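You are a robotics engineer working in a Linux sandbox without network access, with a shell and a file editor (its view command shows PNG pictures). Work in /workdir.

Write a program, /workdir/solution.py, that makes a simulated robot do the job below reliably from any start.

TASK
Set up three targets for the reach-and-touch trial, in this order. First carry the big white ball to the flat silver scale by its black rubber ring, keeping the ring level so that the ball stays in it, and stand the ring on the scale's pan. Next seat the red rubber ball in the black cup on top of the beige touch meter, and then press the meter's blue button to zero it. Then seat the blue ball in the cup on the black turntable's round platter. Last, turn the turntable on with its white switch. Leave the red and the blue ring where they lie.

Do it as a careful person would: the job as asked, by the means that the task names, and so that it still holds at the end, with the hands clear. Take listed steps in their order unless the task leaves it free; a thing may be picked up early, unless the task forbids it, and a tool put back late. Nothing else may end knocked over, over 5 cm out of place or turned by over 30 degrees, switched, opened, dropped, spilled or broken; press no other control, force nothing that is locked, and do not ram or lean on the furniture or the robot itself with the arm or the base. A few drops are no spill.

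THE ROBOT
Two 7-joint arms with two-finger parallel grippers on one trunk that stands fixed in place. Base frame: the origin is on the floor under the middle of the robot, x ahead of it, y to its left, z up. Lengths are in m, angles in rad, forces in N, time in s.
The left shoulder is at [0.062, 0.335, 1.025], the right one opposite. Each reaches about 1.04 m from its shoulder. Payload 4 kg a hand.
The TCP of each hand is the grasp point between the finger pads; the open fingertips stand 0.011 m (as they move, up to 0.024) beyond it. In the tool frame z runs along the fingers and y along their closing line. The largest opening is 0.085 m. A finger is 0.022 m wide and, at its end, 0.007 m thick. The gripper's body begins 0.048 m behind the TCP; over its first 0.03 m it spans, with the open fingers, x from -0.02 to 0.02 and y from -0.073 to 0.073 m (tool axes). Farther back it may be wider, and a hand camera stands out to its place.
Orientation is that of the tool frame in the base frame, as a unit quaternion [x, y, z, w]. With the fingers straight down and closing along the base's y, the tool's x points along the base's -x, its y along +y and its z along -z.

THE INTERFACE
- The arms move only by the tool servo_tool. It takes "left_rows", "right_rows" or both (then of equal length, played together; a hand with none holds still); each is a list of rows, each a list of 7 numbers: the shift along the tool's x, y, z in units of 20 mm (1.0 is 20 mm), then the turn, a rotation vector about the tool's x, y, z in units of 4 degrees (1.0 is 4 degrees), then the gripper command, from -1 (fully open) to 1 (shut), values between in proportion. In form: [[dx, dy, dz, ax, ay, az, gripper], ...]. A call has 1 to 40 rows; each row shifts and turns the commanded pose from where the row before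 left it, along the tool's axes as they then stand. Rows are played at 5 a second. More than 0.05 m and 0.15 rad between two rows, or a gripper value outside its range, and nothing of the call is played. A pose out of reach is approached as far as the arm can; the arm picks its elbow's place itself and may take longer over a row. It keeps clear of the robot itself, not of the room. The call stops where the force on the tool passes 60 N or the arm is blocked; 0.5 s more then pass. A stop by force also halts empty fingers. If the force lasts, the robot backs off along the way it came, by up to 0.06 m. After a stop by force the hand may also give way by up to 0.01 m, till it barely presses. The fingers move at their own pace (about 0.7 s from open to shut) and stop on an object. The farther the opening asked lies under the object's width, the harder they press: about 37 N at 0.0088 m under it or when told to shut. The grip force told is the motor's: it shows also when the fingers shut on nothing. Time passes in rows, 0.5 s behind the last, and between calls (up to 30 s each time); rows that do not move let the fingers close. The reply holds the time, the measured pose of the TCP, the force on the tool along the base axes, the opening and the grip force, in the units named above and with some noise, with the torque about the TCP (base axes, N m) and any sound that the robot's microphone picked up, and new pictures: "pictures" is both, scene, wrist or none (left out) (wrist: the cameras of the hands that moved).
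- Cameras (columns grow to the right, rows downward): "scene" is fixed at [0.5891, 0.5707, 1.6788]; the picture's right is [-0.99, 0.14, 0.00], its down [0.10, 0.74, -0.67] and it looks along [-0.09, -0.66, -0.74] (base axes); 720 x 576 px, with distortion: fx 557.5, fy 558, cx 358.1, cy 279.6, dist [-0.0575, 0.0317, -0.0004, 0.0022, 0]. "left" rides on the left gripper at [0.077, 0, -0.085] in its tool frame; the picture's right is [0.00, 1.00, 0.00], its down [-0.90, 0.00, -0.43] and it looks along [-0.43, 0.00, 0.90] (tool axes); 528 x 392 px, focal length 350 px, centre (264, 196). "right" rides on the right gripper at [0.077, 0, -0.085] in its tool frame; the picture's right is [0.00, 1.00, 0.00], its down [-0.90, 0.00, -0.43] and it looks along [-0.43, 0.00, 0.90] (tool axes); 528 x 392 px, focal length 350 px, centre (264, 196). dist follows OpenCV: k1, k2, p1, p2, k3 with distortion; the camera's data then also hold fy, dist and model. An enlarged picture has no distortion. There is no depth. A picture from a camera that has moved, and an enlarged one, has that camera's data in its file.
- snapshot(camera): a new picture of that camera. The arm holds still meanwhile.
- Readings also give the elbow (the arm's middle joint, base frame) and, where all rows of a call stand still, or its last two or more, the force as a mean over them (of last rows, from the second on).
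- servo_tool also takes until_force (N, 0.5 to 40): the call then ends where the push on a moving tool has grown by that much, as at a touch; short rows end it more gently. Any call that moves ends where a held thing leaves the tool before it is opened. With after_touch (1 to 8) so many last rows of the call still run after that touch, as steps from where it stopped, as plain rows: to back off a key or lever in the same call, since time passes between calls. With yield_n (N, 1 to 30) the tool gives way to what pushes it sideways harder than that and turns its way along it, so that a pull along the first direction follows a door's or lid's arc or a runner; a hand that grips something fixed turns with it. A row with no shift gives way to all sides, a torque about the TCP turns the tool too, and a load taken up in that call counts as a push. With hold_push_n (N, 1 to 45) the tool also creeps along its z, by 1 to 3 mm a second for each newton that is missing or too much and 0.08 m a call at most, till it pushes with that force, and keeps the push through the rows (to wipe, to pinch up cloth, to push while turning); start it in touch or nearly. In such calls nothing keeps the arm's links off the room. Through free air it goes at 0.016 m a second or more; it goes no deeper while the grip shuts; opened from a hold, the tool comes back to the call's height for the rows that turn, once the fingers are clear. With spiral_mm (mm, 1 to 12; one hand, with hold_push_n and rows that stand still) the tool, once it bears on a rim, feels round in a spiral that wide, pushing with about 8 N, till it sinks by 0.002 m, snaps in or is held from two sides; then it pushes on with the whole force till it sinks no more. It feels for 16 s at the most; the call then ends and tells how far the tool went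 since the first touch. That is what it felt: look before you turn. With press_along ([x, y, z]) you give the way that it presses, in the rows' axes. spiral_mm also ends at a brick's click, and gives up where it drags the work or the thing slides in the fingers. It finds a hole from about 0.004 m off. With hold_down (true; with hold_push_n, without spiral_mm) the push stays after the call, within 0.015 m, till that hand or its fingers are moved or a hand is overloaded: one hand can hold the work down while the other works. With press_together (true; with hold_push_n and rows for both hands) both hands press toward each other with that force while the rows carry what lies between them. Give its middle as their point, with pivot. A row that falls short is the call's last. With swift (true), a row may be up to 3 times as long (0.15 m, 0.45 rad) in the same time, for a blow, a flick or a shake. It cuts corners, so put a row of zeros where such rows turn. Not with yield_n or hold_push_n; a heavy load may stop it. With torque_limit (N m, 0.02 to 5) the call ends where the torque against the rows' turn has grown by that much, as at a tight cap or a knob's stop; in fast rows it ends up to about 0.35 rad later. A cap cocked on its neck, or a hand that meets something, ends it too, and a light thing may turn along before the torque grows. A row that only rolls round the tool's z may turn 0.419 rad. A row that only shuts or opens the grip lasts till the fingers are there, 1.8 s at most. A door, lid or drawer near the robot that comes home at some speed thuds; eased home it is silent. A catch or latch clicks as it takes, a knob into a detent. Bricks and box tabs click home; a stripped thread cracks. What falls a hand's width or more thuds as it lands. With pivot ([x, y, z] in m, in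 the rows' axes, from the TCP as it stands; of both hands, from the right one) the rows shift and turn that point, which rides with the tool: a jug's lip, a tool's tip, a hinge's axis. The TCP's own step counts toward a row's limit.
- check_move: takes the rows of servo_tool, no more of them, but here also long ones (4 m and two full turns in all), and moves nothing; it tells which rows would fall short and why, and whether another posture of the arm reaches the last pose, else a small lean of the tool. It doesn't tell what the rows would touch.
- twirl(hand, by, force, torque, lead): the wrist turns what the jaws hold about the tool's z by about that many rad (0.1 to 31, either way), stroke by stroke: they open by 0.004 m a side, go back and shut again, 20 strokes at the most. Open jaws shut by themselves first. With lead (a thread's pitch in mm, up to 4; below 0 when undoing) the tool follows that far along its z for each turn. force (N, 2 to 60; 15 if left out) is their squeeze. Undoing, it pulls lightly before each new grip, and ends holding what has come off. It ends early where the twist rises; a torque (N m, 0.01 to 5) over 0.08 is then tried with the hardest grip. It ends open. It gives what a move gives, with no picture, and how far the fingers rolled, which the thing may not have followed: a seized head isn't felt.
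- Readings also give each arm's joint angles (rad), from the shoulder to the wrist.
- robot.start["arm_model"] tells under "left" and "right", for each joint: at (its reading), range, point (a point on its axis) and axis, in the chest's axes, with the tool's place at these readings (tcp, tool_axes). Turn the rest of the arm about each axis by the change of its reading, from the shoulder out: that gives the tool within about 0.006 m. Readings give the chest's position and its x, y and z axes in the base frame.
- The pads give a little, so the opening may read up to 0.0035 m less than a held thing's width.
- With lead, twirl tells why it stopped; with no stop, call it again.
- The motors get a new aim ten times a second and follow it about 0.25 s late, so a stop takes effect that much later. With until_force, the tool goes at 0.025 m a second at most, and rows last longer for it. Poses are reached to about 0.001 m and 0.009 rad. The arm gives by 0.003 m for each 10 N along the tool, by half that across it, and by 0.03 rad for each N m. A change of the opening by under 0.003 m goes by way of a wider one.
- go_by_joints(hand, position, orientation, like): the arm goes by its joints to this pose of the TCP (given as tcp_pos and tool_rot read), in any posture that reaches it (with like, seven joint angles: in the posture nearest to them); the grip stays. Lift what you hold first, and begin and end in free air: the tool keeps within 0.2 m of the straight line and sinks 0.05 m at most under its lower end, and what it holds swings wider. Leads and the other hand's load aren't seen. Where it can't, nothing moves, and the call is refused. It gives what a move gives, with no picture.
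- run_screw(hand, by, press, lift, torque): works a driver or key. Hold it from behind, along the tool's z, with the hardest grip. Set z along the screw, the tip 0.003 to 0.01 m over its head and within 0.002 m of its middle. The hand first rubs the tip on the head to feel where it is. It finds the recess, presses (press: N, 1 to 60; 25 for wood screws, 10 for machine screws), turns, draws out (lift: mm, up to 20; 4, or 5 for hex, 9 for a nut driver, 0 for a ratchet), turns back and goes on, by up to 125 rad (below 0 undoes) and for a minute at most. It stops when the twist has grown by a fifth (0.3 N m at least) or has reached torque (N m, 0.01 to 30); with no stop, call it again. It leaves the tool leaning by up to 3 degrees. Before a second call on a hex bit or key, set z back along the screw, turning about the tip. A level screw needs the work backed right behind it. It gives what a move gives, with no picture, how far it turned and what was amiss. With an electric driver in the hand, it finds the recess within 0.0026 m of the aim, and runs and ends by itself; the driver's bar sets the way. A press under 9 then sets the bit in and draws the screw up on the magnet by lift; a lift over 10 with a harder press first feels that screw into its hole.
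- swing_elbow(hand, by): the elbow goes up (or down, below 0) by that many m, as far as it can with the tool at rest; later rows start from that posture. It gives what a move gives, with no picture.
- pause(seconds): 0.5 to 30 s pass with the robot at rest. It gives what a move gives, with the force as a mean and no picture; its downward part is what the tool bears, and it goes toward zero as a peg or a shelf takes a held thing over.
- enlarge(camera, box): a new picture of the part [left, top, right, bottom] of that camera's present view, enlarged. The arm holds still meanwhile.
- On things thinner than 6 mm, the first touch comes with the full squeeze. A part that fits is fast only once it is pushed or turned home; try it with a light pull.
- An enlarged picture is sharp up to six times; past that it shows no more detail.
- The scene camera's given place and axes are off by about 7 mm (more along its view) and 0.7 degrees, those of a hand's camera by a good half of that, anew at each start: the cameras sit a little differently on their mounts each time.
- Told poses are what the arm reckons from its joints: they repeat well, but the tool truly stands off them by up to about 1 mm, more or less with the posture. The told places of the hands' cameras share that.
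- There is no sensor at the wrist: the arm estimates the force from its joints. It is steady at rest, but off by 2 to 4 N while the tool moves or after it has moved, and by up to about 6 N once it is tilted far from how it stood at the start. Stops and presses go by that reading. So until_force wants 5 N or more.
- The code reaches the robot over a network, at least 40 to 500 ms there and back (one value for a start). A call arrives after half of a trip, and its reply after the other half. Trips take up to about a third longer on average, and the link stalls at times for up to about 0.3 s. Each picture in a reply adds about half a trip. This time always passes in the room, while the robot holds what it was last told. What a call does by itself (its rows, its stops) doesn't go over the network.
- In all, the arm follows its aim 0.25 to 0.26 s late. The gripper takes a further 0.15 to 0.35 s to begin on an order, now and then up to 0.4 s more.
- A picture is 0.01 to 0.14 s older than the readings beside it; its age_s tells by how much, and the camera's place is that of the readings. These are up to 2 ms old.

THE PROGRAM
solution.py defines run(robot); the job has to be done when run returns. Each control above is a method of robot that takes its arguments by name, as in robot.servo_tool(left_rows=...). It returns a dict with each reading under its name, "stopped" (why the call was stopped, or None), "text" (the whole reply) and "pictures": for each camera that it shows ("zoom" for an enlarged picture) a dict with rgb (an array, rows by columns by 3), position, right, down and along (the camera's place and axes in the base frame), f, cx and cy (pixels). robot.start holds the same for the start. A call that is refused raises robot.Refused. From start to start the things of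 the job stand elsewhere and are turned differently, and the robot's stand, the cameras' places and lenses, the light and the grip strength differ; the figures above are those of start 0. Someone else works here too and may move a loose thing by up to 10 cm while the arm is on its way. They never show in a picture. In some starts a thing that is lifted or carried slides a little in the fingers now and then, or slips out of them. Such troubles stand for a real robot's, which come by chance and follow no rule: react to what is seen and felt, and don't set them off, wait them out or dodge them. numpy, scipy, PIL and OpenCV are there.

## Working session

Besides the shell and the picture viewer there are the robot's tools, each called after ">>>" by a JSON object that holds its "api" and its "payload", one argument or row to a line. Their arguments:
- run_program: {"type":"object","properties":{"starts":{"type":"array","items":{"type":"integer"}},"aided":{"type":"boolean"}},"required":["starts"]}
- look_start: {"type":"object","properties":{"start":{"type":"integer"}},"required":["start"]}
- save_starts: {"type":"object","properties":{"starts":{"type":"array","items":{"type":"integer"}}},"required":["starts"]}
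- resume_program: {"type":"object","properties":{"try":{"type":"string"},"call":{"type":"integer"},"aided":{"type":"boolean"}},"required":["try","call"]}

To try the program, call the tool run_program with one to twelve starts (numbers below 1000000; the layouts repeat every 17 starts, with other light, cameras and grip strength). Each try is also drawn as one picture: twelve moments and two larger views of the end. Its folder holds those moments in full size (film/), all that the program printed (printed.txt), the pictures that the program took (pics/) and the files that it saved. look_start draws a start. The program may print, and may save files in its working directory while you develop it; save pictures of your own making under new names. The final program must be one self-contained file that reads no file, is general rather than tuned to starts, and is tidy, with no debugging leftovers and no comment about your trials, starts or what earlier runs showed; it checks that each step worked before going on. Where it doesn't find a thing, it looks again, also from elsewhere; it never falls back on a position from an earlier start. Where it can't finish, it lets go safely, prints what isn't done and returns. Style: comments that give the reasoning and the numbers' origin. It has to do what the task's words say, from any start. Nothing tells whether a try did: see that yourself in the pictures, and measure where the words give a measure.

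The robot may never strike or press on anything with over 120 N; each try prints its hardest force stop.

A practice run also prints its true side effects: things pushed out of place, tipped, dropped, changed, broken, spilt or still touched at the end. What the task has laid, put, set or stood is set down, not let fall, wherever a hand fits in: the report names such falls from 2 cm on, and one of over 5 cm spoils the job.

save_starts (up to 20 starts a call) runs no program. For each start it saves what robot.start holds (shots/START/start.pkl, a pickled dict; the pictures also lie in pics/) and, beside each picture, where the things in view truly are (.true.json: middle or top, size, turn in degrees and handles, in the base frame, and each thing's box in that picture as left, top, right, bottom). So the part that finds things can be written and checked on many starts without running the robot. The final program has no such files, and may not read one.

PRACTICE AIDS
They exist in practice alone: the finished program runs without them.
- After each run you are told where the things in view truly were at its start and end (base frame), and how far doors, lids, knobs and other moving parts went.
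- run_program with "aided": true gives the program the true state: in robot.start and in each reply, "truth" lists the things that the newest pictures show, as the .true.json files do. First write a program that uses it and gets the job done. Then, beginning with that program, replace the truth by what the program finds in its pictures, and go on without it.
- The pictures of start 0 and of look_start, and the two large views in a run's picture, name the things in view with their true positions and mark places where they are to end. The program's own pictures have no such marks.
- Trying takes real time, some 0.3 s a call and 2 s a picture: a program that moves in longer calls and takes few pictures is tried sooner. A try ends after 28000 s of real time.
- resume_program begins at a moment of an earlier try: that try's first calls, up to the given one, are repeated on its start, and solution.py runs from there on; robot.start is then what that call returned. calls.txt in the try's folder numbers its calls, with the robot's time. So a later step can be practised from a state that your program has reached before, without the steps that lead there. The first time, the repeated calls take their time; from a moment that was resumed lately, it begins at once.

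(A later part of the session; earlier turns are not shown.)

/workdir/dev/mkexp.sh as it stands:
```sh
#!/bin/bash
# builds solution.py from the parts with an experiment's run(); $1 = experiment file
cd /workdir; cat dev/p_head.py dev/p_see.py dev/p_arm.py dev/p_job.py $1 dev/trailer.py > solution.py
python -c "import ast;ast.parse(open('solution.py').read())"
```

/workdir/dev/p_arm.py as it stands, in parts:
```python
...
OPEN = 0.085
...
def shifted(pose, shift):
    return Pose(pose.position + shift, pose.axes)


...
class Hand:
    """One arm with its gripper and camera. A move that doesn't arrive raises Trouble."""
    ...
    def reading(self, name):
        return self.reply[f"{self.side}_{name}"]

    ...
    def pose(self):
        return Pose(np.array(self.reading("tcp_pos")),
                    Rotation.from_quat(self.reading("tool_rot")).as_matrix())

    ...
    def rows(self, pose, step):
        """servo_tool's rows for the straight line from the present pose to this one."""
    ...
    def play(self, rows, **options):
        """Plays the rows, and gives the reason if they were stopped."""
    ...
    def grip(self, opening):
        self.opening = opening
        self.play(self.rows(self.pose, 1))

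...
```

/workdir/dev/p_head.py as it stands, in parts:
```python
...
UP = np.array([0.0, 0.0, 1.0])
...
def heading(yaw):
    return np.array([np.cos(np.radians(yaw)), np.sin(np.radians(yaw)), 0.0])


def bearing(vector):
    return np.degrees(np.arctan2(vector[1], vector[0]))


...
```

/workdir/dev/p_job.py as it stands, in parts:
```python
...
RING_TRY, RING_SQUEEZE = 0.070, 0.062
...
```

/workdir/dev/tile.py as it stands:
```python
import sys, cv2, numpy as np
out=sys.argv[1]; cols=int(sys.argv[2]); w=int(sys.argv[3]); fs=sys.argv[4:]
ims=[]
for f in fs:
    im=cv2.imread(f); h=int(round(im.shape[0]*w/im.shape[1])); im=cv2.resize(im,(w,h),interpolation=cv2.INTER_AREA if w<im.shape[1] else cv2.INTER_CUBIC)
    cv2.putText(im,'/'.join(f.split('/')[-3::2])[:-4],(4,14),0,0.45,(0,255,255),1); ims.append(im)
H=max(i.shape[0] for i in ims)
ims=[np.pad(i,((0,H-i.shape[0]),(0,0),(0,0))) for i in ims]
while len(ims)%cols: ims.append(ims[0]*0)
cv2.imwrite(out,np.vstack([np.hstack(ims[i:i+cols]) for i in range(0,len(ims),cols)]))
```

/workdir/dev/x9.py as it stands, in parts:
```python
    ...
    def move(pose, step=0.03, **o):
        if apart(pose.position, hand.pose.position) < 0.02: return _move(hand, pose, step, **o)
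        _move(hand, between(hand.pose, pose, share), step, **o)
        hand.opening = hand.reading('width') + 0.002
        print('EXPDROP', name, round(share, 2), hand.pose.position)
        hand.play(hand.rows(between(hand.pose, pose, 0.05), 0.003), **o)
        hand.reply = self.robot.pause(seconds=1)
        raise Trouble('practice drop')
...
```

```bash
cd /workdir && for s in 220 221 222; do echo == $s; ls runs/035_start$s; sed -n 28,62p runs/035_start$s/calls.txt | cut -c1-220; done
```

```text
== 220
calls.txt
film
film.png
pics
printed.txt
solution.py
28 74.4 s snapshot
29 77.0 s servo_tool
30 77.3 s snapshot
31 81.1 s servo_tool
32 84.0 s servo_tool
33 84.9 s servo_tool
34 85.2 s snapshot
35 87.2 s servo_tool
36 88.1 s servo_tool
37 89.4 s servo_tool
38 90.7 s servo_tool
39 92.9 s servo_tool
40 94.0 s servo_tool
41 95.4 s servo_tool
42 97.1 s servo_tool
43 98.8 s servo_tool
44 103.7 s go_by_joints
45 108.8 s go_by_joints
46 109.7 s servo_tool
47 109.9 s snapshot
48 111.1 s servo_tool
49 113.7 s go_by_joints
50 114.8 s servo_tool
51 115.0 s snapshot
52 116.3 s servo_tool
53 118.9 s go_by_joints
54 119.1 s snapshot
55 121.8 s go_by_joints
56 122.0 s snapshot
57 125.4 s go_by_joints
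58 125.6 s snapshot
59 130.2 s go_by_joints
60 130.3 s snapshot
61 132.8 s go_by_joints
62 133.0 s snapshot
== 221
calls.txt
film
film.png
pics
printed.txt
solution.py
28 84.0 s snapshot
29 88.0 s servo_tool
30 91.4 s servo_tool
31 92.6 s servo_tool
32 93.1 s snapshot
33 95.4 s servo_tool
34 97.5 s servo_tool
35 99.1 s servo_tool
36 102.3 s servo_tool
37 103.9 s servo_tool
38 106.0 s servo_tool
39 107.9 s servo_tool
40 112.5 s go_by_joints
41 118.2 s go_by_joints
42 119.5 s servo_tool
43 119.9 s snapshot
44 121.6 s servo_tool
45 123.4 s go_by_joints
46 124.7 s servo_tool
47 125.2 s snapshot
48 127.0 s servo_tool
49 128.9 s go_by_joints
50 130.3 s servo_tool
51 130.7 s snapshot
52 133.1 s servo_tool
53 135.3 s go_by_joints
54 137.4 s servo_tool
55 139.2 s servo_tool
56 141.9 s servo_tool
57 143.7 s servo_tool
58 145.2 s servo_tool
59 147.4 s servo_tool
60 149.3 s servo_tool
61 154.1 s servo_tool
62 156.3 s servo_tool
== 222
calls.txt
film
film.png
pics
printed.txt
solution.py
28 81.5 s snapshot
29 84.1 s servo_tool
30 84.4 s snapshot
31 88.4 s servo_tool
32 91.5 s servo_tool
33 92.5 s servo_tool
34 92.8 s snapshot
35 94.9 s servo_tool
36 95.9 s servo_tool
37 97.5 s servo_tool
38 98.6 s servo_tool
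39 102.2 s servo_tool
40 103.8 s servo_tool
41 105.6 s servo_tool
42 107.2 s servo_tool
43 112.4 s go_by_joints
44 117.4 s go_by_joints
45 118.4 s servo_tool
46 118.7 s snapshot
47 120.1 s servo_tool
48 122.7 s go_by_joints
49 123.7 s servo_tool
50 124.0 s snapshot
51 125.4 s servo_tool
52 128.0 s go_by_joints
53 128.3 s snapshot
54 131.2 s go_by_joints
55 132.2 s servo_tool
56 133.3 s servo_tool
57 134.3 s servo_tool
58 134.6 s snapshot
59 136.2 s servo_tool
60 139.3 s go_by_joints
61 140.5 s servo_tool
62 140.8 s snapshot
```

View /workdir/runs/035_start220/film.png

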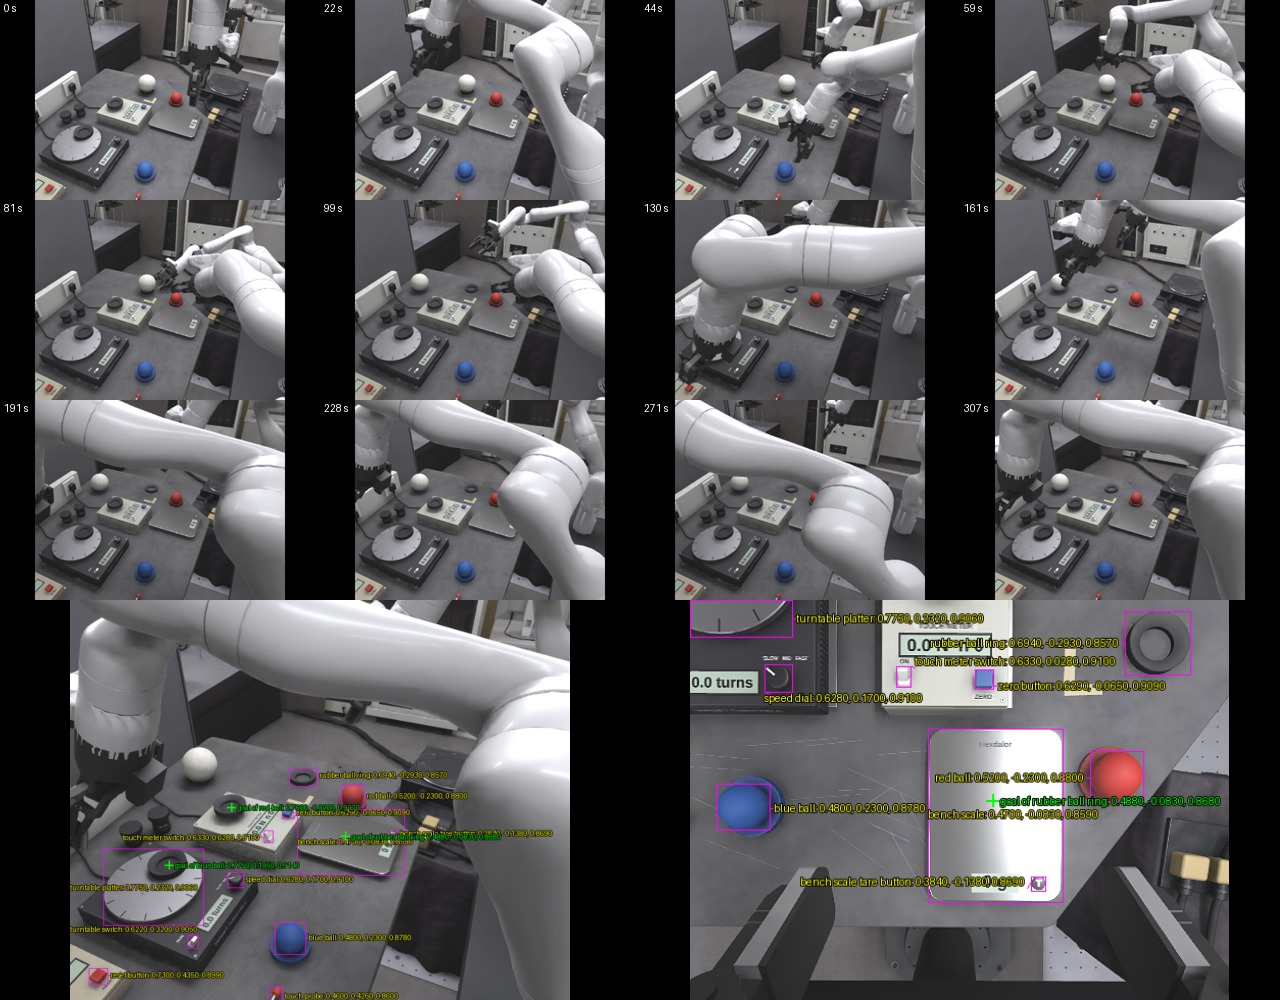

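View /workdir/runs/035_start222/film.png

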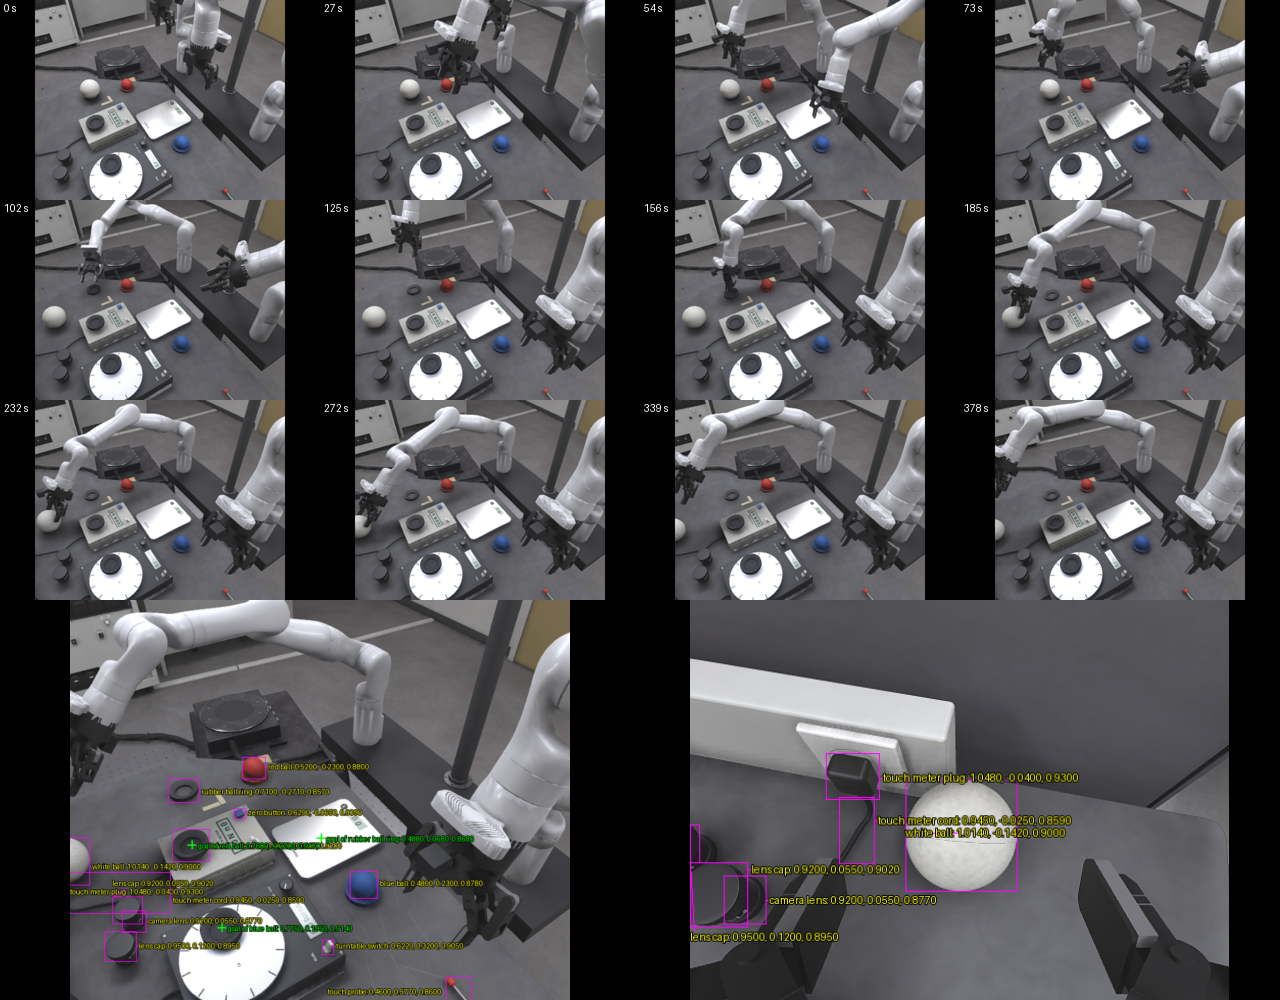

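```bash
cd /workdir && ls runs | sed 's/_.*//' | uniq -c | tail -20; for d in runs/02[1-9]_* runs/03[0-3]_*; do [ -f $d/log.txt ] || continue; echo "$(basename $d) | $(grep -E '^RING ' $d/log.txt | tail -1 | awk '{print $2,$(NF-1),$NF}') | $(grep -E '^DOWN' $d/log.txt | sed 's/DOWN//; s/True//' | tr -d '\n' | sed 's/\[[^]]* \([-0-9.]*\) *\]/\1/g') | $(grep -E '^CUP' $d/log.txt | sed 's/.*\] \[.*\] \(\[.*\]\).*/\1/' | tr -d '\n') | left:$(grep -c 'left the tool' $d/log.txt)"; done | cut -c1-200
```

```text
     12 016
      1 017
      1 018
      1 019
     12 020
      3 021
      1 022
      1 023
      1 024
      1 025
     12 026
      1 027
      2 028
      1 029
      1 030
      1 031
      1 032
     12 033
      6 034
     12 035
021_start101 | 0.006 0.0748 10.5 |   0.0002  0.0027  0.0004 | [-0.0089 -0.0036 -0.0066][-0.0005  0.0007 -0.0063] | left:0
021_start123 | 0.006 0.0748 14.7 |   -0.0001  -0.0011  0.0032 | [-0.0007  0.0012 -0.0017][-0.0056  0.0016 -0.01  ] | left:0
021_start200 | 0.006 0.0748 16.6 |   0.0011  -0.0007  0.0015 | [-0.0001 -0.0008 -0.0021][-0.005   0.0006 -0.0037] | left:0
022_start200 |  |  |  | left:4
023_start200 |  |  |  | left:2
024_start200 |  |  |  | left:0
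025_start200 |  |  |  | left:0
026_start125 | 0.006 0.0743 13.9 |     -0.0002  0.0004 | [ 0.001  -0.0009 -0.0015][-0.0009  0.0002 -0.0061] | left:0
026_start126 | 0.006 0.074 22.3 |   0.0031  -0.0007  0.0003 | [ 0.0001  0.     -0.0021][ 0.0004  0.0006 -0.0022] | left:0
026_start127 | 0.006 0.0744 16.3 |   0.0001  0.0001  0.0006 | [-0.0006 -0.0009 -0.0027][0.0006 0.0009 0.0084] | left:0
026_start128 | 0.006 0.0748 10.7 |   0.0001  -0.0009  0.0006 | [-0.0009 -0.0004 -0.0027][-0.0009 -0.0003  0.0046] | left:0
026_start129 | 0.006 0.0747 11.3 |   0.0004  0.0017   | [-0.0058 -0.0011 -0.005 ][ 0.0003  0.0004 -0.0014] | left:0
026_start130 | 0.006 0.0751 16.8 |   0.0005    0.0006 | [ 0.0001 -0.0002 -0.0022][0.0008 0.0013 0.0054] | left:0
026_start131 | 0.006 0.0751 12.3 |   0.0003    0.0001 | [-0.0001  0.0016 -0.0018][-0.0003  0.0009 -0.0009] | left:0
026_start132 | 0.006 0.0749 7.8 |   0.0011  -0.0001  0.0004 | [ 0.0006 -0.0013 -0.0027][-0.0008 -0.0014  0.0006] | left:0
026_start133 | 0.006 0.0751 15.0 |   0.0006  -0.0012  0.0007 | [ 0.0001 -0.0012 -0.002 ][-0.0009 -0.0005  0.0008] | left:0
026_start134 | 0.006 0.0752 22.0 |  |  | left:0
026_start208 | 0.006 0.0739 9.6 |   0.0018  -0.0008  0.0004 | [ 0.0014 -0.0022 -0.0028][-0.0018 -0.0006 -0.0081] | left:0
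026_start210 | 0.006 0.0749 18.5 |     -0.0006  0.0009 | [ 0.0003  0.001  -0.0016][-0.0003  0.0002 -0.0133] | left:0
027_start134 |  |  |  | left:1
028_start134 | 0.006 0.0752 20.6 |   0.0005  -0.0004  0.0007 | [-0.0017 -0.0006 -0.0034][0.0021 0.0011 0.0066] | left:0
028_start208 | 0.006 0.0739 9.9 |   0.0015  -0.0005  0.0006 | [ 0.0011 -0.0016 -0.0026][-0.0014 -0.0008 -0.0082] | left:0
029_start134 |  |  |  | left:0
030_start134 | 0.006 0.076 26.0 |      |  | left:4
031_start200 |  |  |  | left:2
032_start208 |  |  |  | left:0
033_start135 | 0.006 0.0757 23.2 |   0.0015  -0.0004  0.0022 | [-0.0016  0.0001 -0.0034][-0.0061  0.      0.0013] | left:0
033_start136 | 0.006 0.0744 16.6 |   0.0014  -0.0004   | [-0.0006 -0.0006 -0.0006][0.0005 0.0006 0.0083] | left:0
033_start137 | 0.006 0.0747 12.7 |   -0.0002  -0.0003  0.0007 | [ 0.0002  0.     -0.0018][ 0.0006 -0.0004  0.0034] | left:0
033_start138 | 0.006 0.076 22.5 |   0.0002  0.0001  -0.0008  0.0004 | [-0.0006 -0.0008 -0.0015][-0.0007 -0.0002 -0.0015] | left:2
033_start139 | 0.006 0.0755 16.1 |   0.0008  -0.0007  0.0003 | [-0.0003 -0.0001 -0.0031][-0.0002 -0.0007 -0.005 ] | left:0
033_start140 | 0.006 0.074 12.9 |   -0.0002  -0.0011  0.0006 | [ 0.0002 -0.0004 -0.0017][-0.0003 -0.0018 -0.0001] | left:0
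033_start141 | 0.006 0.0745 13.6 |   0.0004  -0.0006  0.0004 | [ 0.0001 -0.0004 -0.0018][-0.0021 -0.0003 -0.0041] | left:0
033_start142 | 0.006 0.0743 20.4 |   0.0015  -0.0014  0.0008 | [ 0.      0.     -0.0013][-0.0012  0.0003 -0.0099] | left:0
033_start143 | 0.006 0.0745 8.3 |   -0.0001  -0.0009  0.0023 | [-0.0001 -0.0005 -0.0019][-0.0022 -0.0011  0.0061] | left:0
033_start144 | 0.006 0.074 16.6 |   0.0016  -0.0005  0.0005 | [ 0.0008 -0.0007 -0.0013][-0.     -0.0004 -0.0008] | left:0
033_start145 | 0.006 0.0748 10.2 |   -0.0012  -0.0008  0.0005 | [-0.0008 -0.0005 -0.001 ][0.001  0.001  0.0083] | left:0
033_start146 | 0.006 0.0749 14.0 |   0.0007  -0.0001  0.0026 | [-0.0001 -0.0003 -0.0013][-0.0018  0.0008 -0.0052] | left:0
```

```bash
cd /workdir && cat > dev/x10.py <<'EOF'

def run(robot):
    h = Hand(robot, "right"); h.opening = RING_SQUEEZE
    def state():
        r = robot.snapshot(camera='right'); T = r['truth']
        r2 = robot.snapshot(camera='scene'); T = T + r2['truth']
        p = h.pose
        out = []
        for name in ('white ball', 'rubber ball ring'):
            c = [np.array(t['centre']) for t in T if t['name'] == name]
            c = min(c, key=lambda c: np.linalg.norm(c - p.position), default=None)
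            out.append(None if c is None else (1000 * (c - p.position) @ p.axes).round(1))
        print('EXP', h.reply['time'], p.position[2], h.reading('width'), h.reading('grasp_force'), out)
    state()
    for k in range(8):
        s = h.play(h.rows(shifted(h.pose, 0.009 * UP), 0.01)); state()
        if s: print('EXP', s); break
    else:
      for k in range(12):
        s = h.play(h.rows(shifted(h.pose, np.array([-0.007, 0.007, 0])), 0.01)); state()
        if s: print('EXP', s); break
    h.reply = robot.pause(seconds=1); state()
EOF
dev/mkexp.sh dev/x10.py; ls runs/035_start220/pics | head -40; python - <<'EOF'
import pickle,json,glob
f=sorted(glob.glob('/workdir/shots/*/pics/*right*.true.json'))[0]
print(f); print(open(f).read()[:900])
EOF
```

```text
000_left.json
000_left.png
000_right.json
000_right.png
000_scene.json
000_scene.png
003_left.json
003_left.png
006_right.json
006_right.png
009_right.json
009_right.png
013_right.json
013_right.png
015_right.json
015_right.png
019_left.json
019_left.png
021_left.json
021_left.png
027_right.json
027_right.png
029_right.json
029_right.png
034_left.json
034_left.png
039_right.json
039_right.png
041_right.json
041_right.png
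046_right.json
046_right.png
063_right.json
063_right.png
068_right.json
068_right.png
071_right.json
071_right.png
074_right.json
074_right.png
/workdir/shots/0/pics/000_right.true.json
{"time_s": 0.0, "things": [{"name": "rubber ball ring", "centre": [0.76, -0.32, 0.857], "size": [0.079, 0.079, 0.014], "yaw": -90.0, "tilt": 0, "foot_top_z": [0.85, 0.864], "box": [395, 380, 413, 392]}, {"name": "bench scale pan", "top": [0.538, -0.103, 0.868], "size": [0.146, 0.14], "yaw": -90.0}, {"name": "red ball", "centre": [0.57, -0.28, 0.88], "size": [0.06, 0.06, 0.06], "yaw": -90.0, "tilt": 0, "foot_top_z": [0.85, 0.91], "box": [462, 293, 516, 342]}, {"name": "touch meter seat", "top": [0.81, -0.07, 0.917], "size": [0.048, 0.048], "yaw": -90.0}, {"name": "zero button", "centre": [0.679, -0.115, 0.909], "handles": [[0.679, -0.115, 0.913]], "moves": "slides", "axis": [0.0, 0.0, -1.0], "now": -0.0, "shut_open": [0.0, 0.004]}, {"name": "blue ball", "centre": [0.53, 0.18, 0.878], "size": [0.056, 0.056, 0.056], "yaw": -90.0, "tilt": 0, "foot_top_z": [0.85, 0.906]}, {"name": "turntable 
```

>>> {"api": "resume_program", "payload": {
  "try": "035_start220",
  "call": 38,
  "aided": true
}}

```text
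start 220: the program ran to its end; ended at 106 s after 26 calls; force stops 0; side effects: ball ring was dropped, not set down; rubber ball ring was let fall 6 cm into its place; picture: runs/036_start220/film.png
truly, at the start (base frame, m): rubber ball ring middle [0.71, -0.27, 0.857], turned -90.0 degrees; bench scale pan top [0.488, -0.083, 0.868], turned -90.0 degrees; red ball middle [0.52, -0.23, 0.88], turned -90.0 degrees; touch meter seat top [0.76, -0.02, 0.917], turned -90.0 degrees; zero button middle [0.629, -0.065, 0.909], slid to -0.0 (shut 0.0, open 0.004); blue ball middle [0.48, 0.23, 0.878], turned -90.0 degrees; turntable cup top [0.775, 0.195, 0.914], turned -90.0 degrees; turntable switch middle [0.622, 0.32, 0.905], turned to -25.0 degrees (shut -25.0, open 25.0); rubber ball ring middle [0.48, 0.23, 0.857], turned -90.0 degrees; speed dial middle [0.628, 0.17, 0.91], turned to -50.0 degrees (shut -50.0, open 50.0); touch meter switch middle [0.633, 0.028, 0.91], turned to 25.0 degrees (shut -25.0, open 25.0)
truly, at the end (base frame, m): rubber ball ring middle [0.695, -0.294, 0.857], turned -89.0 degrees; bench scale pan top [0.488, -0.083, 0.868], turned -90.0 degrees; red ball middle [0.52, -0.23, 0.88], turned -90.0 degrees; touch meter seat top [0.76, -0.02, 0.917], turned -90.0 degrees; zero button middle [0.629, -0.065, 0.909], slid to -0.0 (shut 0.0, open 0.004); blue ball middle [0.48, 0.23, 0.878], turned -90.0 degrees; turntable cup top [0.775, 0.195, 0.914], turned -90.0 degrees; turntable switch middle [0.622, 0.32, 0.905], turned to -25.0 degrees (shut -25.0, open 25.0); white ball middle [0.838, -0.158, 0.9], turned 74.0 degrees; rubber ball ring middle [0.52, -0.23, 0.857], turned -90.0 degrees; touch meter cup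 middle [0.76, -0.02, 0.92], slid to 0.0 (shut -0.001, open 0.006); bench scale middle [0.47, -0.083, 0.859], turned -90.0 degrees; touch meter switch middle [0.633, 0.028, 0.91], turned to 25.0 degrees (shut -25.0, open 25.0); bench scale tare button middle [0.384, -0.138, 0.869], slid to -0.0 (shut 0.0, open 0.002); rubber ball ring middle [0.48, 0.23, 0.857], turned -90.0 degrees; speed dial middle [0.628, 0.17, 0.91], turned to -50.0 degrees (shut -50.0, open 50.0)
truly, parts that move: zero button slides from 0 (shut) to 4 (open) mm: -0 at the start, -0 to -0 on the way, -0 at the end; turntable switch turns from -25 (shut) to 25 (open) degrees: -25 at the start, -25 to -25 on the way, -25 at the end; speed dial turns from -50 (shut) to 50 (open) degrees: -50 at the start, -50 to -50 on the way, -50 at the end; touch meter switch turns from -25 (shut) to 25 (open) degrees: 25 at the start, 25 to 25 on the way, 25 at the end; turntable platter turns from 0 (shut) to 360 (open) degrees: 0 at the start, 0 to 0 on the way, 0 at the end; touch meter cup slides from -1 (shut) to 6 (open) mm: 0 at the start, 0 to 0 on the way, 0 at the end; reset button slides from 0 (shut) to 4 (open) mm: -0 at the start, -0 to -0 on the way, -0 at the end; bench scale tare button slides from 0 (shut) to 2 (open) mm: -0 at the start, -0 to -0 on the way, -0 at the end
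```

```bash
cd /workdir && grep -E "^EXP|>" runs/036_start220/log.txt | cut -c1-200; ls runs/036_start220/pics
```

```text
EXP 90.7 0.8676 0.0756 37.1 [array([43.7,  0.1,  4.5]), array([-1. ,  0. , 22.2])]
      truth white ball [ 0.712 -0.266  0.905] -> [ 0.712 -0.266  0.913]
EXP 92.4 0.8754 0.0756 37.4 [array([45. , -0.3,  4.1]), array([-1. ,  0.3, 21.7])]
      truth white ball [ 0.712 -0.266  0.914] -> [ 0.712 -0.266  0.923]
EXP 94.0 0.8851 0.0756 37.3 [array([44.3, -0.1,  4.3]), array([-0.7,  0.4, 21.5])]
      truth white ball [ 0.712 -0.266  0.923] -> [ 0.712 -0.266  0.932]
EXP 95.5 0.8943 0.0756 37.1 [array([44. , -0.2,  4.1]), array([-0.7, -0.2, 22. ])]
      truth white ball [ 0.712 -0.266  0.932] -> [ 0.712 -0.266  0.941]
EXP 97.1 0.9028 0.0756 37.1 [array([44.5,  0.3,  3.9]), array([-1.1,  0.3, 22.2])]
      truth white ball [ 0.712 -0.266  0.941] -> [ 0.711 -0.267  0.95 ]
EXP 98.7 0.9119 0.0756 37.3 [array([44.6,  0.4,  4.4]), array([-0.3, -0.4, 21.8])]
      truth white ball [ 0.712 -0.266  0.95 ] -> [ 0.712 -0.266  0.959]
EXP 100.2 0.9207 0.0756 37.0 [array([44.7, -0.3,  4.1]), array([-1.3,  0.3, 21.7])]
     > stopped in row 1 (right hand): the held thing left the tool; the commanded pose is now the measured one
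      truth white ball [ 0.712 -0.266  0.959] -> [ 0.838 -0.158  0.9  ]
EXP 103.0 0.9299 0.0623 0.1 [array([ 54.3,  40.6, 178.9]), array([-69.4,   1.7,  24.1])]
EXP stopped in row 1 (right hand): the held thing left the tool; the commanded pose is now the measured one
EXP 105.3 0.9299 0.0623 0.1 [array([ 54.3,  40.6, 178.9]), array([-69.4,   1.7,  24.1])]
053_right.json
053_right.png
054_scene.json
054_scene.png
056_right.json
056_right.png
057_scene.json
057_scene.png
059_right.json
059_right.png
060_scene.json
060_scene.png
062_right.json
062_right.png
063_scene.json
063_scene.png
065_right.json
065_right.png
066_scene.json
066_scene.png
068_right.json
068_right.png
069_scene.json
069_scene.png
071_right.json
071_right.png
072_scene.json
072_scene.png
074_right.json
074_right.png
075_scene.json
075_scene.png
077_right.json
077_right.png
078_scene.json
078_scene.png
```

```bash
cd /workdir && ls runs/036_start220/film; tail -12 runs/036_start220/calls.txt; for d in runs/026_start134 runs/033_start138 runs/034_start148; do echo == $d; grep -nE "^RING |CARRY|left the tool|force on the tool passed|RINGS" -A2 $d/log.txt | sed 's/ q\[.*//' | cut -c1-170 | head -24; done
```

```text
00_0s.png
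01_17s.png
02_29s.png
03_44s.png
04_54s.png
05_66s.png
06_87s.png
07_93s.png
08_96s.png
09_99s.png
10_104s.png
11_106s.png
53 98.7 s servo_tool
54 98.9 s snapshot
55 99.2 s snapshot
56 100.2 s servo_tool
57 100.4 s snapshot
58 100.8 s snapshot
59 103.0 s servo_tool
60 103.2 s snapshot
61 103.5 s snapshot
62 105.3 s pause
63 105.5 s snapshot
64 105.9 s snapshot
== runs/026_start134
53:RING 0.006 [-0.0002  0.0004  0.0002] 0.0752 22.0
54-  38 servo r t91.0 p[0.6485, -0.3354, 0.8667] w0.0752 g43.7 F[-0.7, 1.6, -0.5]
55:CARRY z 0.9347070107468124
56-  39 servo r t93.1 p[0.6483, -0.3361, 0.9349] w0.0752 g43.2 F[-1.2, 0.0, -2.0]
57-      truth white ball [ 0.662 -0.317  0.905] -> [ 0.662 -0.317  0.973]
--
60:     > stopped in row 13 (right hand): the force on the tool passed its limit at 72 N (the readings are from after the stop); the commanded pose is now the measured on
61-      truth white ball [ 0.662 -0.317  0.973] -> [ 0.41  -0.021  0.917]
62:Trying to stand the white ball's ring on the scale: the right hand was stopped: stopped in row 13 (right hand): the force on the tool passed its limit at 72 N (the rea
63-  41 servo r t97.5 p[0.5091, -0.2193, 0.9513] w0.0851 g0.0 F[0.1, -1.0, -0.2]
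64-     > heard: thud, thud
== runs/033_start138
53:RING 0.006 [-0.0003  0.0001 -0.0002] 0.0748 14.9
54-  37 servo r t93.2 p[0.6488, -0.3873, 0.8666] w0.0748 g36.7 F[-2.2, -0.5, -3.0]
55:CARRY z 0.9447070107468124
56-  38 servo r t95.5 p[0.6484, -0.3873, 0.9449] w0.0748 g36.9 F[-3.0, 2.4, -4.8]
57-      truth white ball [ 0.662 -0.368  0.905] -> [ 0.662 -0.368  0.983]
--
59:     > stopped in row 7 (right hand): the held thing left the tool; the commanded pose is now the measured one
60-      truth white ball [ 0.662 -0.368  0.983] -> [ 0.658 -0.263  0.9  ]
61:Trying to stand the white ball's ring on the scale: the right hand was stopped: stopped in row 7 (right hand): the held thing left the tool; the commanded pose is now 
62-  40 servo r t102.5 p[0.5793, -0.2912, 0.9453] w0.0852 g0.0 F[-2.2, 1.9, -2.4]
63-  41 servo r t104.1 p[0.5624, -0.3279, 0.9652] w0.0852 g0.0 F[-2.2, 1.7, -2.7]
--
77:RINGS [ 0.6589 -0.2639  0.9007] [array([ 0.5788, -0.3277,  0.857 ])]
78-ROOM 0 [ 0.5776 -0.3602  0.8788] 0.6509167851531307 1
79-  55 servo r t126.0 p[0.5087, -0.3057, 1.0905] w0.0852 g0.0 F[-0.6, 2.0, -1.7]
--
86:CARRY z 0.9892564870936503
87-  61 servo r t137.5 p[0.5775, -0.3607, 0.9892] w0.0161 g38.8 F[-0.7, 2.2, 0.6]
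88-  62 servo r t139.1 p[0.6507, -0.3979, 0.9893] w0.0161 g39.2 F[-2.4, 1.6, -1.8]
--
99:RINGS [ 0.6589 -0.2639  0.9007] []
100-  71 servo r t154.2 p[0.5974, -0.4326, 1.0884] w0.0852 g0.0 F[-0.5, 1.5, -1.3]
101-  72 go_by r t155.3 p[0.6412, -0.3826, 1.0894] w0.0852 g0.1 F[-0.5, 1.7, 0.3]
--
== runs/034_start148
55:RING 0.006 [0.0006 0.0001 0.001 ] 0.0753 25.9
56-  39 servo r t90.8 p[0.7498, -0.2857, 0.8678] w0.0753 g38.8 F[-0.1, 1.8, -1.7]
57:CARRY z 0.9447070107468124
58-  40 servo r t94.0 p[0.7489, -0.2856, 0.9447] w0.062 g0.0 F[-2.3, 1.6, -1.8]
59:     > stopped in row 8 (right hand): the held thing left the tool; the commanded pose is now the measured one
60-      truth white ball [ 0.764 -0.266  0.906] -> [ 0.914 -0.162  0.9  ]
61:Trying to stand the white ball's ring on the scale: the right hand was stopped: stopped in row 8 (right hand): the held thing left the tool; the commanded pose is now 
62-  41 servo r t95.4 p[0.7489, -0.2857, 0.9447] w0.0853 g0.1 F[-2.4, 1.8, -1.8]
63-  42 servo r t97.1 p[0.7255, -0.3194, 0.9651] w0.0853 g0.0 F[-1.9, 1.7, -2.2]
--
83:RINGS [ 0.9148 -0.1611  0.8994] [array([ 0.7431, -0.2953,  0.857 ])]
84-ROOM 0 [ 0.7434 -0.3278  0.8788] 3.345292931703516 1
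85-  62 servo r t129.7 p[0.6843, -0.3113, 1.09] w0.0853 g0.0 F[-1.6, 0.9, -1.0]
--
92:CARRY z 0.8999912222050103
93-  68 servo r t141.2 p[0.7432, -0.3271, 0.8996] w0.0164 g38.6 F[-0.6, 1.3, -0.8]
94-  69 servo r t142.4 p[0.7623, -0.3003, 0.8996] w0.0164 g38.8 F[-1.3, 1.2, -1.1]
--
105:RINGS [ 0.9148 -0.1611  0.8994] [array([ 0.7624, -0.2706,  0.857 ])]
106-ROOM 0.2 [ 0.8937 -0.1654  0.927 ] 11.495828266018574 1
107-  78 servo r t160.4 p[0.6842, -0.3292, 1.0895] w0.0853 g0.0 F[-1.3, -0.4, -1.6]
--
115:CARRY z 0.9646781393667897
116-  85 servo r t171.8 p[0.8938, -0.1669, 0.9419] w0.0753 g0.0 F[-1.4, 0.7, -0.2]
```

View /workdir/runs/036_start220/film.png

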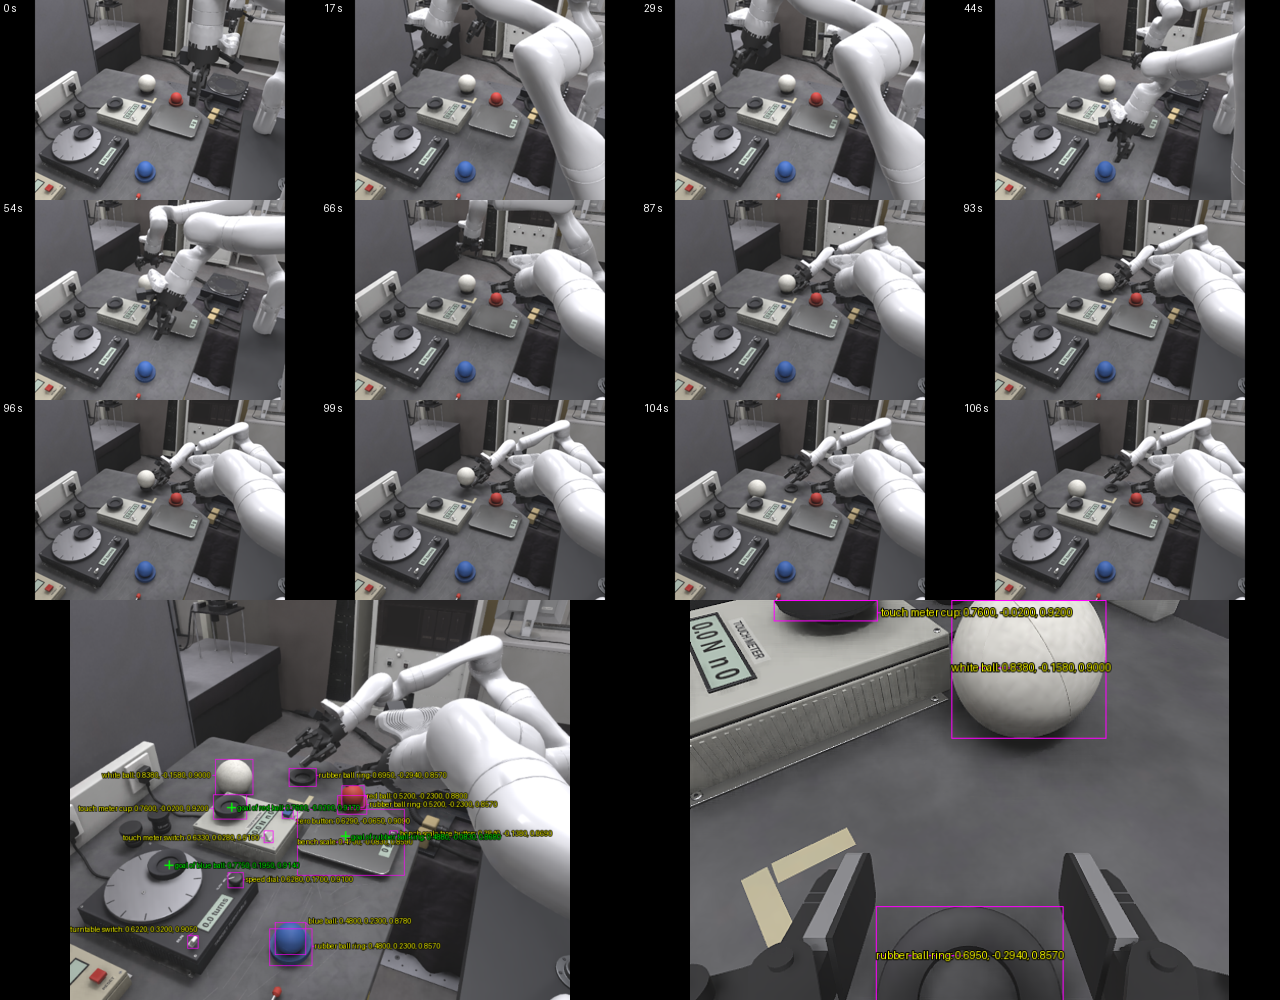

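```bash
cd /workdir && cat > dev/x11.py <<'EOF'

def run(robot):
    h = Hand(robot, "right"); h.opening = RING_SQUEEZE
    def state():
        T = robot.snapshot(camera='right')['truth']
        p = h.pose
        out = []
        for name in ('white ball', 'rubber ball ring'):
            c = [np.array(t['centre']) for t in T if t['name'] == name]
            c = min(c, key=lambda c: np.linalg.norm(c - p.position), default=None)
            out.append(None if c is None else (1000 * (c - p.position) @ p.axes).round(1))
        print('EXP', h.reply['time'], p.position[2], h.reading('width'), h.reading('grasp_force'), out)
    h.grip(OPEN)
    yaw = bearing(h.pose.axes[:, 2])
    h.move(shifted(h.pose, DEEPER * heading(yaw) - 0.0003 * UP), 0.008, within=0.0007)
    h.grip(SQ); state()
    for k in range(5):
        s = h.play(h.rows(shifted(h.pose, 0.018 * UP), 0.01)); state()
        if s: print('EXP', s); break
    else:
      for k in range(5):
        s = h.play(h.rows(shifted(h.pose, np.array([-0.02, 0.02, 0])), 0.01)); state()
        if s: print('EXP', s); break
DEEPER, SQ = 0.003, 0.062
EOF
dev/mkexp.sh dev/x11.py
```

```text
(no output)
```

>>> {"api": "resume_program", "payload": {
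  "try": "035_start220",
  "call": 37,
  "aided": true
}}

```text
start 220: the program ran to its end; ended at 111 s after 24 calls; force stops 0; side effects: ball ring is still touched; white ball is still touched; picture: runs/037_start220/film.png
truly, at the start (base frame, m): rubber ball ring middle [0.71, -0.27, 0.857], turned -90.0 degrees; bench scale pan top [0.488, -0.083, 0.868], turned -90.0 degrees; red ball middle [0.52, -0.23, 0.88], turned -90.0 degrees; touch meter seat top [0.76, -0.02, 0.917], turned -90.0 degrees; zero button middle [0.629, -0.065, 0.909], slid to -0.0 (shut 0.0, open 0.004); blue ball middle [0.48, 0.23, 0.878], turned -90.0 degrees; turntable cup top [0.775, 0.195, 0.914], turned -90.0 degrees; turntable switch middle [0.622, 0.32, 0.905], turned to -25.0 degrees (shut -25.0, open 25.0); rubber ball ring middle [0.48, 0.23, 0.857], turned -90.0 degrees; speed dial middle [0.628, 0.17, 0.91], turned to -50.0 degrees (shut -50.0, open 50.0); touch meter switch middle [0.633, 0.028, 0.91], turned to 25.0 degrees (shut -25.0, open 25.0)
truly, at the end (base frame, m): rubber ball ring middle [0.61, -0.168, 0.945], turned -90.0 degrees; bench scale pan top [0.488, -0.083, 0.868], turned -90.0 degrees; red ball middle [0.52, -0.23, 0.88], turned -90.0 degrees; touch meter seat top [0.76, -0.02, 0.917], turned -90.0 degrees; zero button middle [0.629, -0.065, 0.909], slid to -0.0 (shut 0.0, open 0.004); blue ball middle [0.48, 0.23, 0.878], turned -90.0 degrees; turntable cup top [0.775, 0.195, 0.914], turned -90.0 degrees; turntable switch middle [0.622, 0.32, 0.905], turned to -25.0 degrees (shut -25.0, open 25.0); white ball middle [0.612, -0.165, 0.994], turned -89.0 degrees; rubber ball ring middle [0.52, -0.23, 0.857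], turned -90.0 degrees; bench scale middle [0.47, -0.083, 0.859], turned -90.0 degrees; touch meter switch middle [0.633, 0.028, 0.91], turned to 25.0 degrees (shut -25.0, open 25.0); touch meter cup middle [0.76, -0.02, 0.92], slid to 0.0 (shut -0.001, open 0.006); bench scale tare button middle [0.384, -0.138, 0.869], slid to -0.0 (shut 0.0, open 0.002); rubber ball ring middle [0.48, 0.23, 0.857], turned -90.0 degrees; speed dial middle [0.628, 0.17, 0.91], turned to -50.0 degrees (shut -50.0, open 50.0)
truly, parts that move: zero button slides from 0 (shut) to 4 (open) mm: -0 at the start, -0 to -0 on the way, -0 at the end; turntable switch turns from -25 (shut) to 25 (open) degrees: -25 at the start, -25 to -25 on the way, -25 at the end; speed dial turns from -50 (shut) to 50 (open) degrees: -50 at the start, -50 to -50 on the way, -50 at the end; touch meter switch turns from -25 (shut) to 25 (open) degrees: 25 at the start, 25 to 25 on the way, 25 at the end; turntable platter turns from 0 (shut) to 360 (open) degrees: 0 at the start, 0 to 0 on the way, 0 at the end; touch meter cup slides from -1 (shut) to 6 (open) mm: 0 at the start, 0 to 0 on the way, 0 at the end; reset button slides from 0 (shut) to 4 (open) mm: -0 at the start, -0 to -0 on the way, -0 at the end; bench scale tare button slides from 0 (shut) to 2 (open) mm: -0 at the start, -0 to -0 on the way, -0 at the end
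```

```bash
cd /workdir && grep -E "^EXP|  >" runs/037_start220/log.txt | cut -c1-200
```

```text
EXP 94.7 0.867 0.0764 38.7 [array([43.6, -0.7,  2.8]), array([-1.5, -0. , 19.8])]
EXP 96.1 0.8846 0.0764 38.7 [array([43.6, -0.4,  1.7]), array([-0.8,  0.4, 20.2])]
EXP 97.6 0.9024 0.0764 39.0 [array([44.1,  0.3,  2.3]), array([-0.6,  0.3, 20.1])]
EXP 99.0 0.9201 0.0764 38.8 [array([44.2, -0.4,  1.9]), array([-0.2,  0.4, 20.3])]
EXP 100.5 0.9387 0.0764 38.5 [array([43.9,  0. ,  2.7]), array([-1.1,  0.6, 19.8])]
EXP 101.9 0.9562 0.0764 39.3 [array([44. , -0.4,  1.8]), array([-1.3,  0.4, 20.5])]
EXP 103.7 0.9568 0.0764 38.5 [array([43.7, -0.8,  2.5]), array([-1.4, -0.2, 19.6])]
EXP 105.3 0.9557 0.0764 38.5 [array([43.8, -0.3,  2.4]), array([-1.3,  0.2, 19.4])]
EXP 107.0 0.956 0.0764 38.6 [array([43.4, -0.2,  2.3]), array([-1.3, -0.2, 20.1])]
EXP 108.6 0.9555 0.0764 38.5 [array([43.9, -0.5,  2.2]), array([-0.9,  0.9, 19.8])]
EXP 110.3 0.9552 0.0764 38.8 [array([44.2,  0.1,  2.1]), array([-1.4,  0.1, 20.3])]
```

```bash
cd /workdir && sed -i 's/^DEEPER, SQ = .*/DEEPER, SQ = 0.0, 0.062/' dev/x11.py && dev/mkexp.sh dev/x11.py
```

```text
(no output)
```

>>> {"api": "resume_program", "payload": {
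  "try": "035_start220",
  "call": 37,
  "aided": true
}}

```text
start 220: the program ran to its end; ended at 109 s after 24 calls; force stops 0; side effects: ball ring is still touched; white ball is still touched; picture: runs/038_start220/film.png
truly, at the start (base frame, m): rubber ball ring middle [0.71, -0.27, 0.857], turned -90.0 degrees; bench scale pan top [0.488, -0.083, 0.868], turned -90.0 degrees; red ball middle [0.52, -0.23, 0.88], turned -90.0 degrees; touch meter seat top [0.76, -0.02, 0.917], turned -90.0 degrees; zero button middle [0.629, -0.065, 0.909], slid to -0.0 (shut 0.0, open 0.004); blue ball middle [0.48, 0.23, 0.878], turned -90.0 degrees; turntable cup top [0.775, 0.195, 0.914], turned -90.0 degrees; turntable switch middle [0.622, 0.32, 0.905], turned to -25.0 degrees (shut -25.0, open 25.0); rubber ball ring middle [0.48, 0.23, 0.857], turned -90.0 degrees; speed dial middle [0.628, 0.17, 0.91], turned to -50.0 degrees (shut -50.0, open 50.0); touch meter switch middle [0.633, 0.028, 0.91], turned to 25.0 degrees (shut -25.0, open 25.0)
truly, at the end (base frame, m): rubber ball ring middle [0.612, -0.166, 0.945], turned -90.0 degrees; bench scale pan top [0.488, -0.083, 0.868], turned -90.0 degrees; red ball middle [0.52, -0.23, 0.88], turned -90.0 degrees; touch meter seat top [0.76, -0.02, 0.917], turned -90.0 degrees; zero button middle [0.629, -0.065, 0.909], slid to -0.0 (shut 0.0, open 0.004); blue ball middle [0.48, 0.23, 0.878], turned -90.0 degrees; turntable cup top [0.775, 0.195, 0.914], turned -90.0 degrees; turntable switch middle [0.622, 0.32, 0.905], turned to -25.0 degrees (shut -25.0, open 25.0); white ball middle [0.616, -0.16, 0.995], turned -89.0 degrees; rubber ball ring middle [0.52, -0.23, 0.857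], turned -90.0 degrees; bench scale middle [0.47, -0.083, 0.859], turned -90.0 degrees; touch meter switch middle [0.633, 0.028, 0.91], turned to 25.0 degrees (shut -25.0, open 25.0); touch meter cup middle [0.76, -0.02, 0.92], slid to 0.0 (shut -0.001, open 0.006); bench scale tare button middle [0.384, -0.138, 0.869], slid to -0.0 (shut 0.0, open 0.002); rubber ball ring middle [0.48, 0.23, 0.857], turned -90.0 degrees; speed dial middle [0.628, 0.17, 0.91], turned to -50.0 degrees (shut -50.0, open 50.0)
truly, parts that move: zero button slides from 0 (shut) to 4 (open) mm: -0 at the start, -0 to -0 on the way, -0 at the end; turntable switch turns from -25 (shut) to 25 (open) degrees: -25 at the start, -25 to -25 on the way, -25 at the end; speed dial turns from -50 (shut) to 50 (open) degrees: -50 at the start, -50 to -50 on the way, -50 at the end; touch meter switch turns from -25 (shut) to 25 (open) degrees: 25 at the start, 25 to 25 on the way, 25 at the end; touch meter cup slides from -1 (shut) to 6 (open) mm: 0 at the start, 0 to 0 on the way, 0 at the end; bench scale tare button slides from 0 (shut) to 2 (open) mm: -0 at the start, -0 to -0 on the way, -0 at the end
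```

```bash
cd /workdir && grep -E "^EXP|  >" runs/038_start220/log.txt | cut -c1-200
```

```text
EXP 93.1 0.8677 0.065 7.0 [array([49.5, -0.5,  9.7]), array([ 0.5, -0.5, 25.5])]
EXP 94.5 0.8846 0.065 7.0 [array([48.9, -0.4, 10.4]), array([-0.4,  0.3, 25.6])]
EXP 96.0 0.9029 0.065 7.4 [array([49.3, -0.3,  9.7]), array([ 0.3, -0.1, 25.5])]
EXP 97.4 0.9206 0.065 7.1 [array([49. , -0.2, 10.5]), array([ 0.6, -1. , 25.4])]
EXP 98.8 0.9389 0.065 7.5 [array([49.3, -0.2,  9.5]), array([ 0.3, -0.1, 25.4])]
EXP 100.2 0.9567 0.065 7.6 [array([48.8, -0.4, 10.4]), array([-0.5,  0.3, 25.6])]
EXP 101.9 0.9564 0.065 6.8 [array([48.8, -0.8,  9.7]), array([-0.5, -0.1, 24.9])]
EXP 103.5 0.9561 0.065 6.8 [array([49.5, -0.4, 10.5]), array([-0.1, -0.6, 25.2])]
EXP 105.2 0.9557 0.065 6.9 [array([48.7, -0.1, 10.2]), array([ 0. , -0.2, 24.4])]
EXP 106.8 0.956 0.065 6.8 [array([49.3,  0.3,  9.8]), array([-0.3,  0.1, 24.4])]
EXP 108.4 0.9557 0.065 7.0 [array([48.8, -0.3, 10.4]), array([ 0.7, -0.2, 25.9])]
```

```bash
cd /workdir && ls runs/038_start220/pics runs/037_start220/pics | head -30; sed 's/ q\[.*//' runs/038_start220/log.txt | head -8 | cut -c1-170; python dev/tile.py dev/v.png 2 640 $(ls runs/037_start220/pics/*right.png | tail -1) $(ls runs/038_start220/pics/*right.png | tail -1) runs/037_start220/film/11* runs/038_start220/film/11*
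```

```text
runs/037_start220/pics:
056_right.json
056_right.png
058_right.json
058_right.png
061_right.json
061_right.png
063_right.json
063_right.png
065_right.json
065_right.png
067_right.json
067_right.png
070_right.json
070_right.png
072_right.json
072_right.png
074_right.json
074_right.png
076_right.json
076_right.png
079_right.json
079_right.png

runs/038_start220/pics:
057_right.json
057_right.png
059_right.json
059_right.png
061_right.json
  1 servo r t90.7 p[0.699, -0.2857, 0.8669] w0.0851 g0.0 F[-0.3, 2.1, 2.7]
      truth white ball [ 0.712 -0.266  0.905] -> [ 0.71  -0.269  0.902]
  2 servo r t91.6 p[0.699, -0.2856, 0.867] w0.0851 g0.0 F[-0.2, 2.0, 2.0]
  3 servo r t93.1 p[0.6991, -0.2862, 0.8677] w0.065 g7.0 F[-1.5, 0.7, 5.0]
      truth white ball [ 0.71  -0.269  0.902] -> [ 0.716 -0.261  0.908]
  4 snapshot right
EXP 93.1 0.8677 0.065 7.0 [array([49.5, -0.5,  9.7]), array([ 0.5, -0.5, 25.5])]
  5 servo r t94.5 p[0.6987, -0.2855, 0.8846] w0.065 g7.0 F[-3.2, 1.0, 0.9]
```

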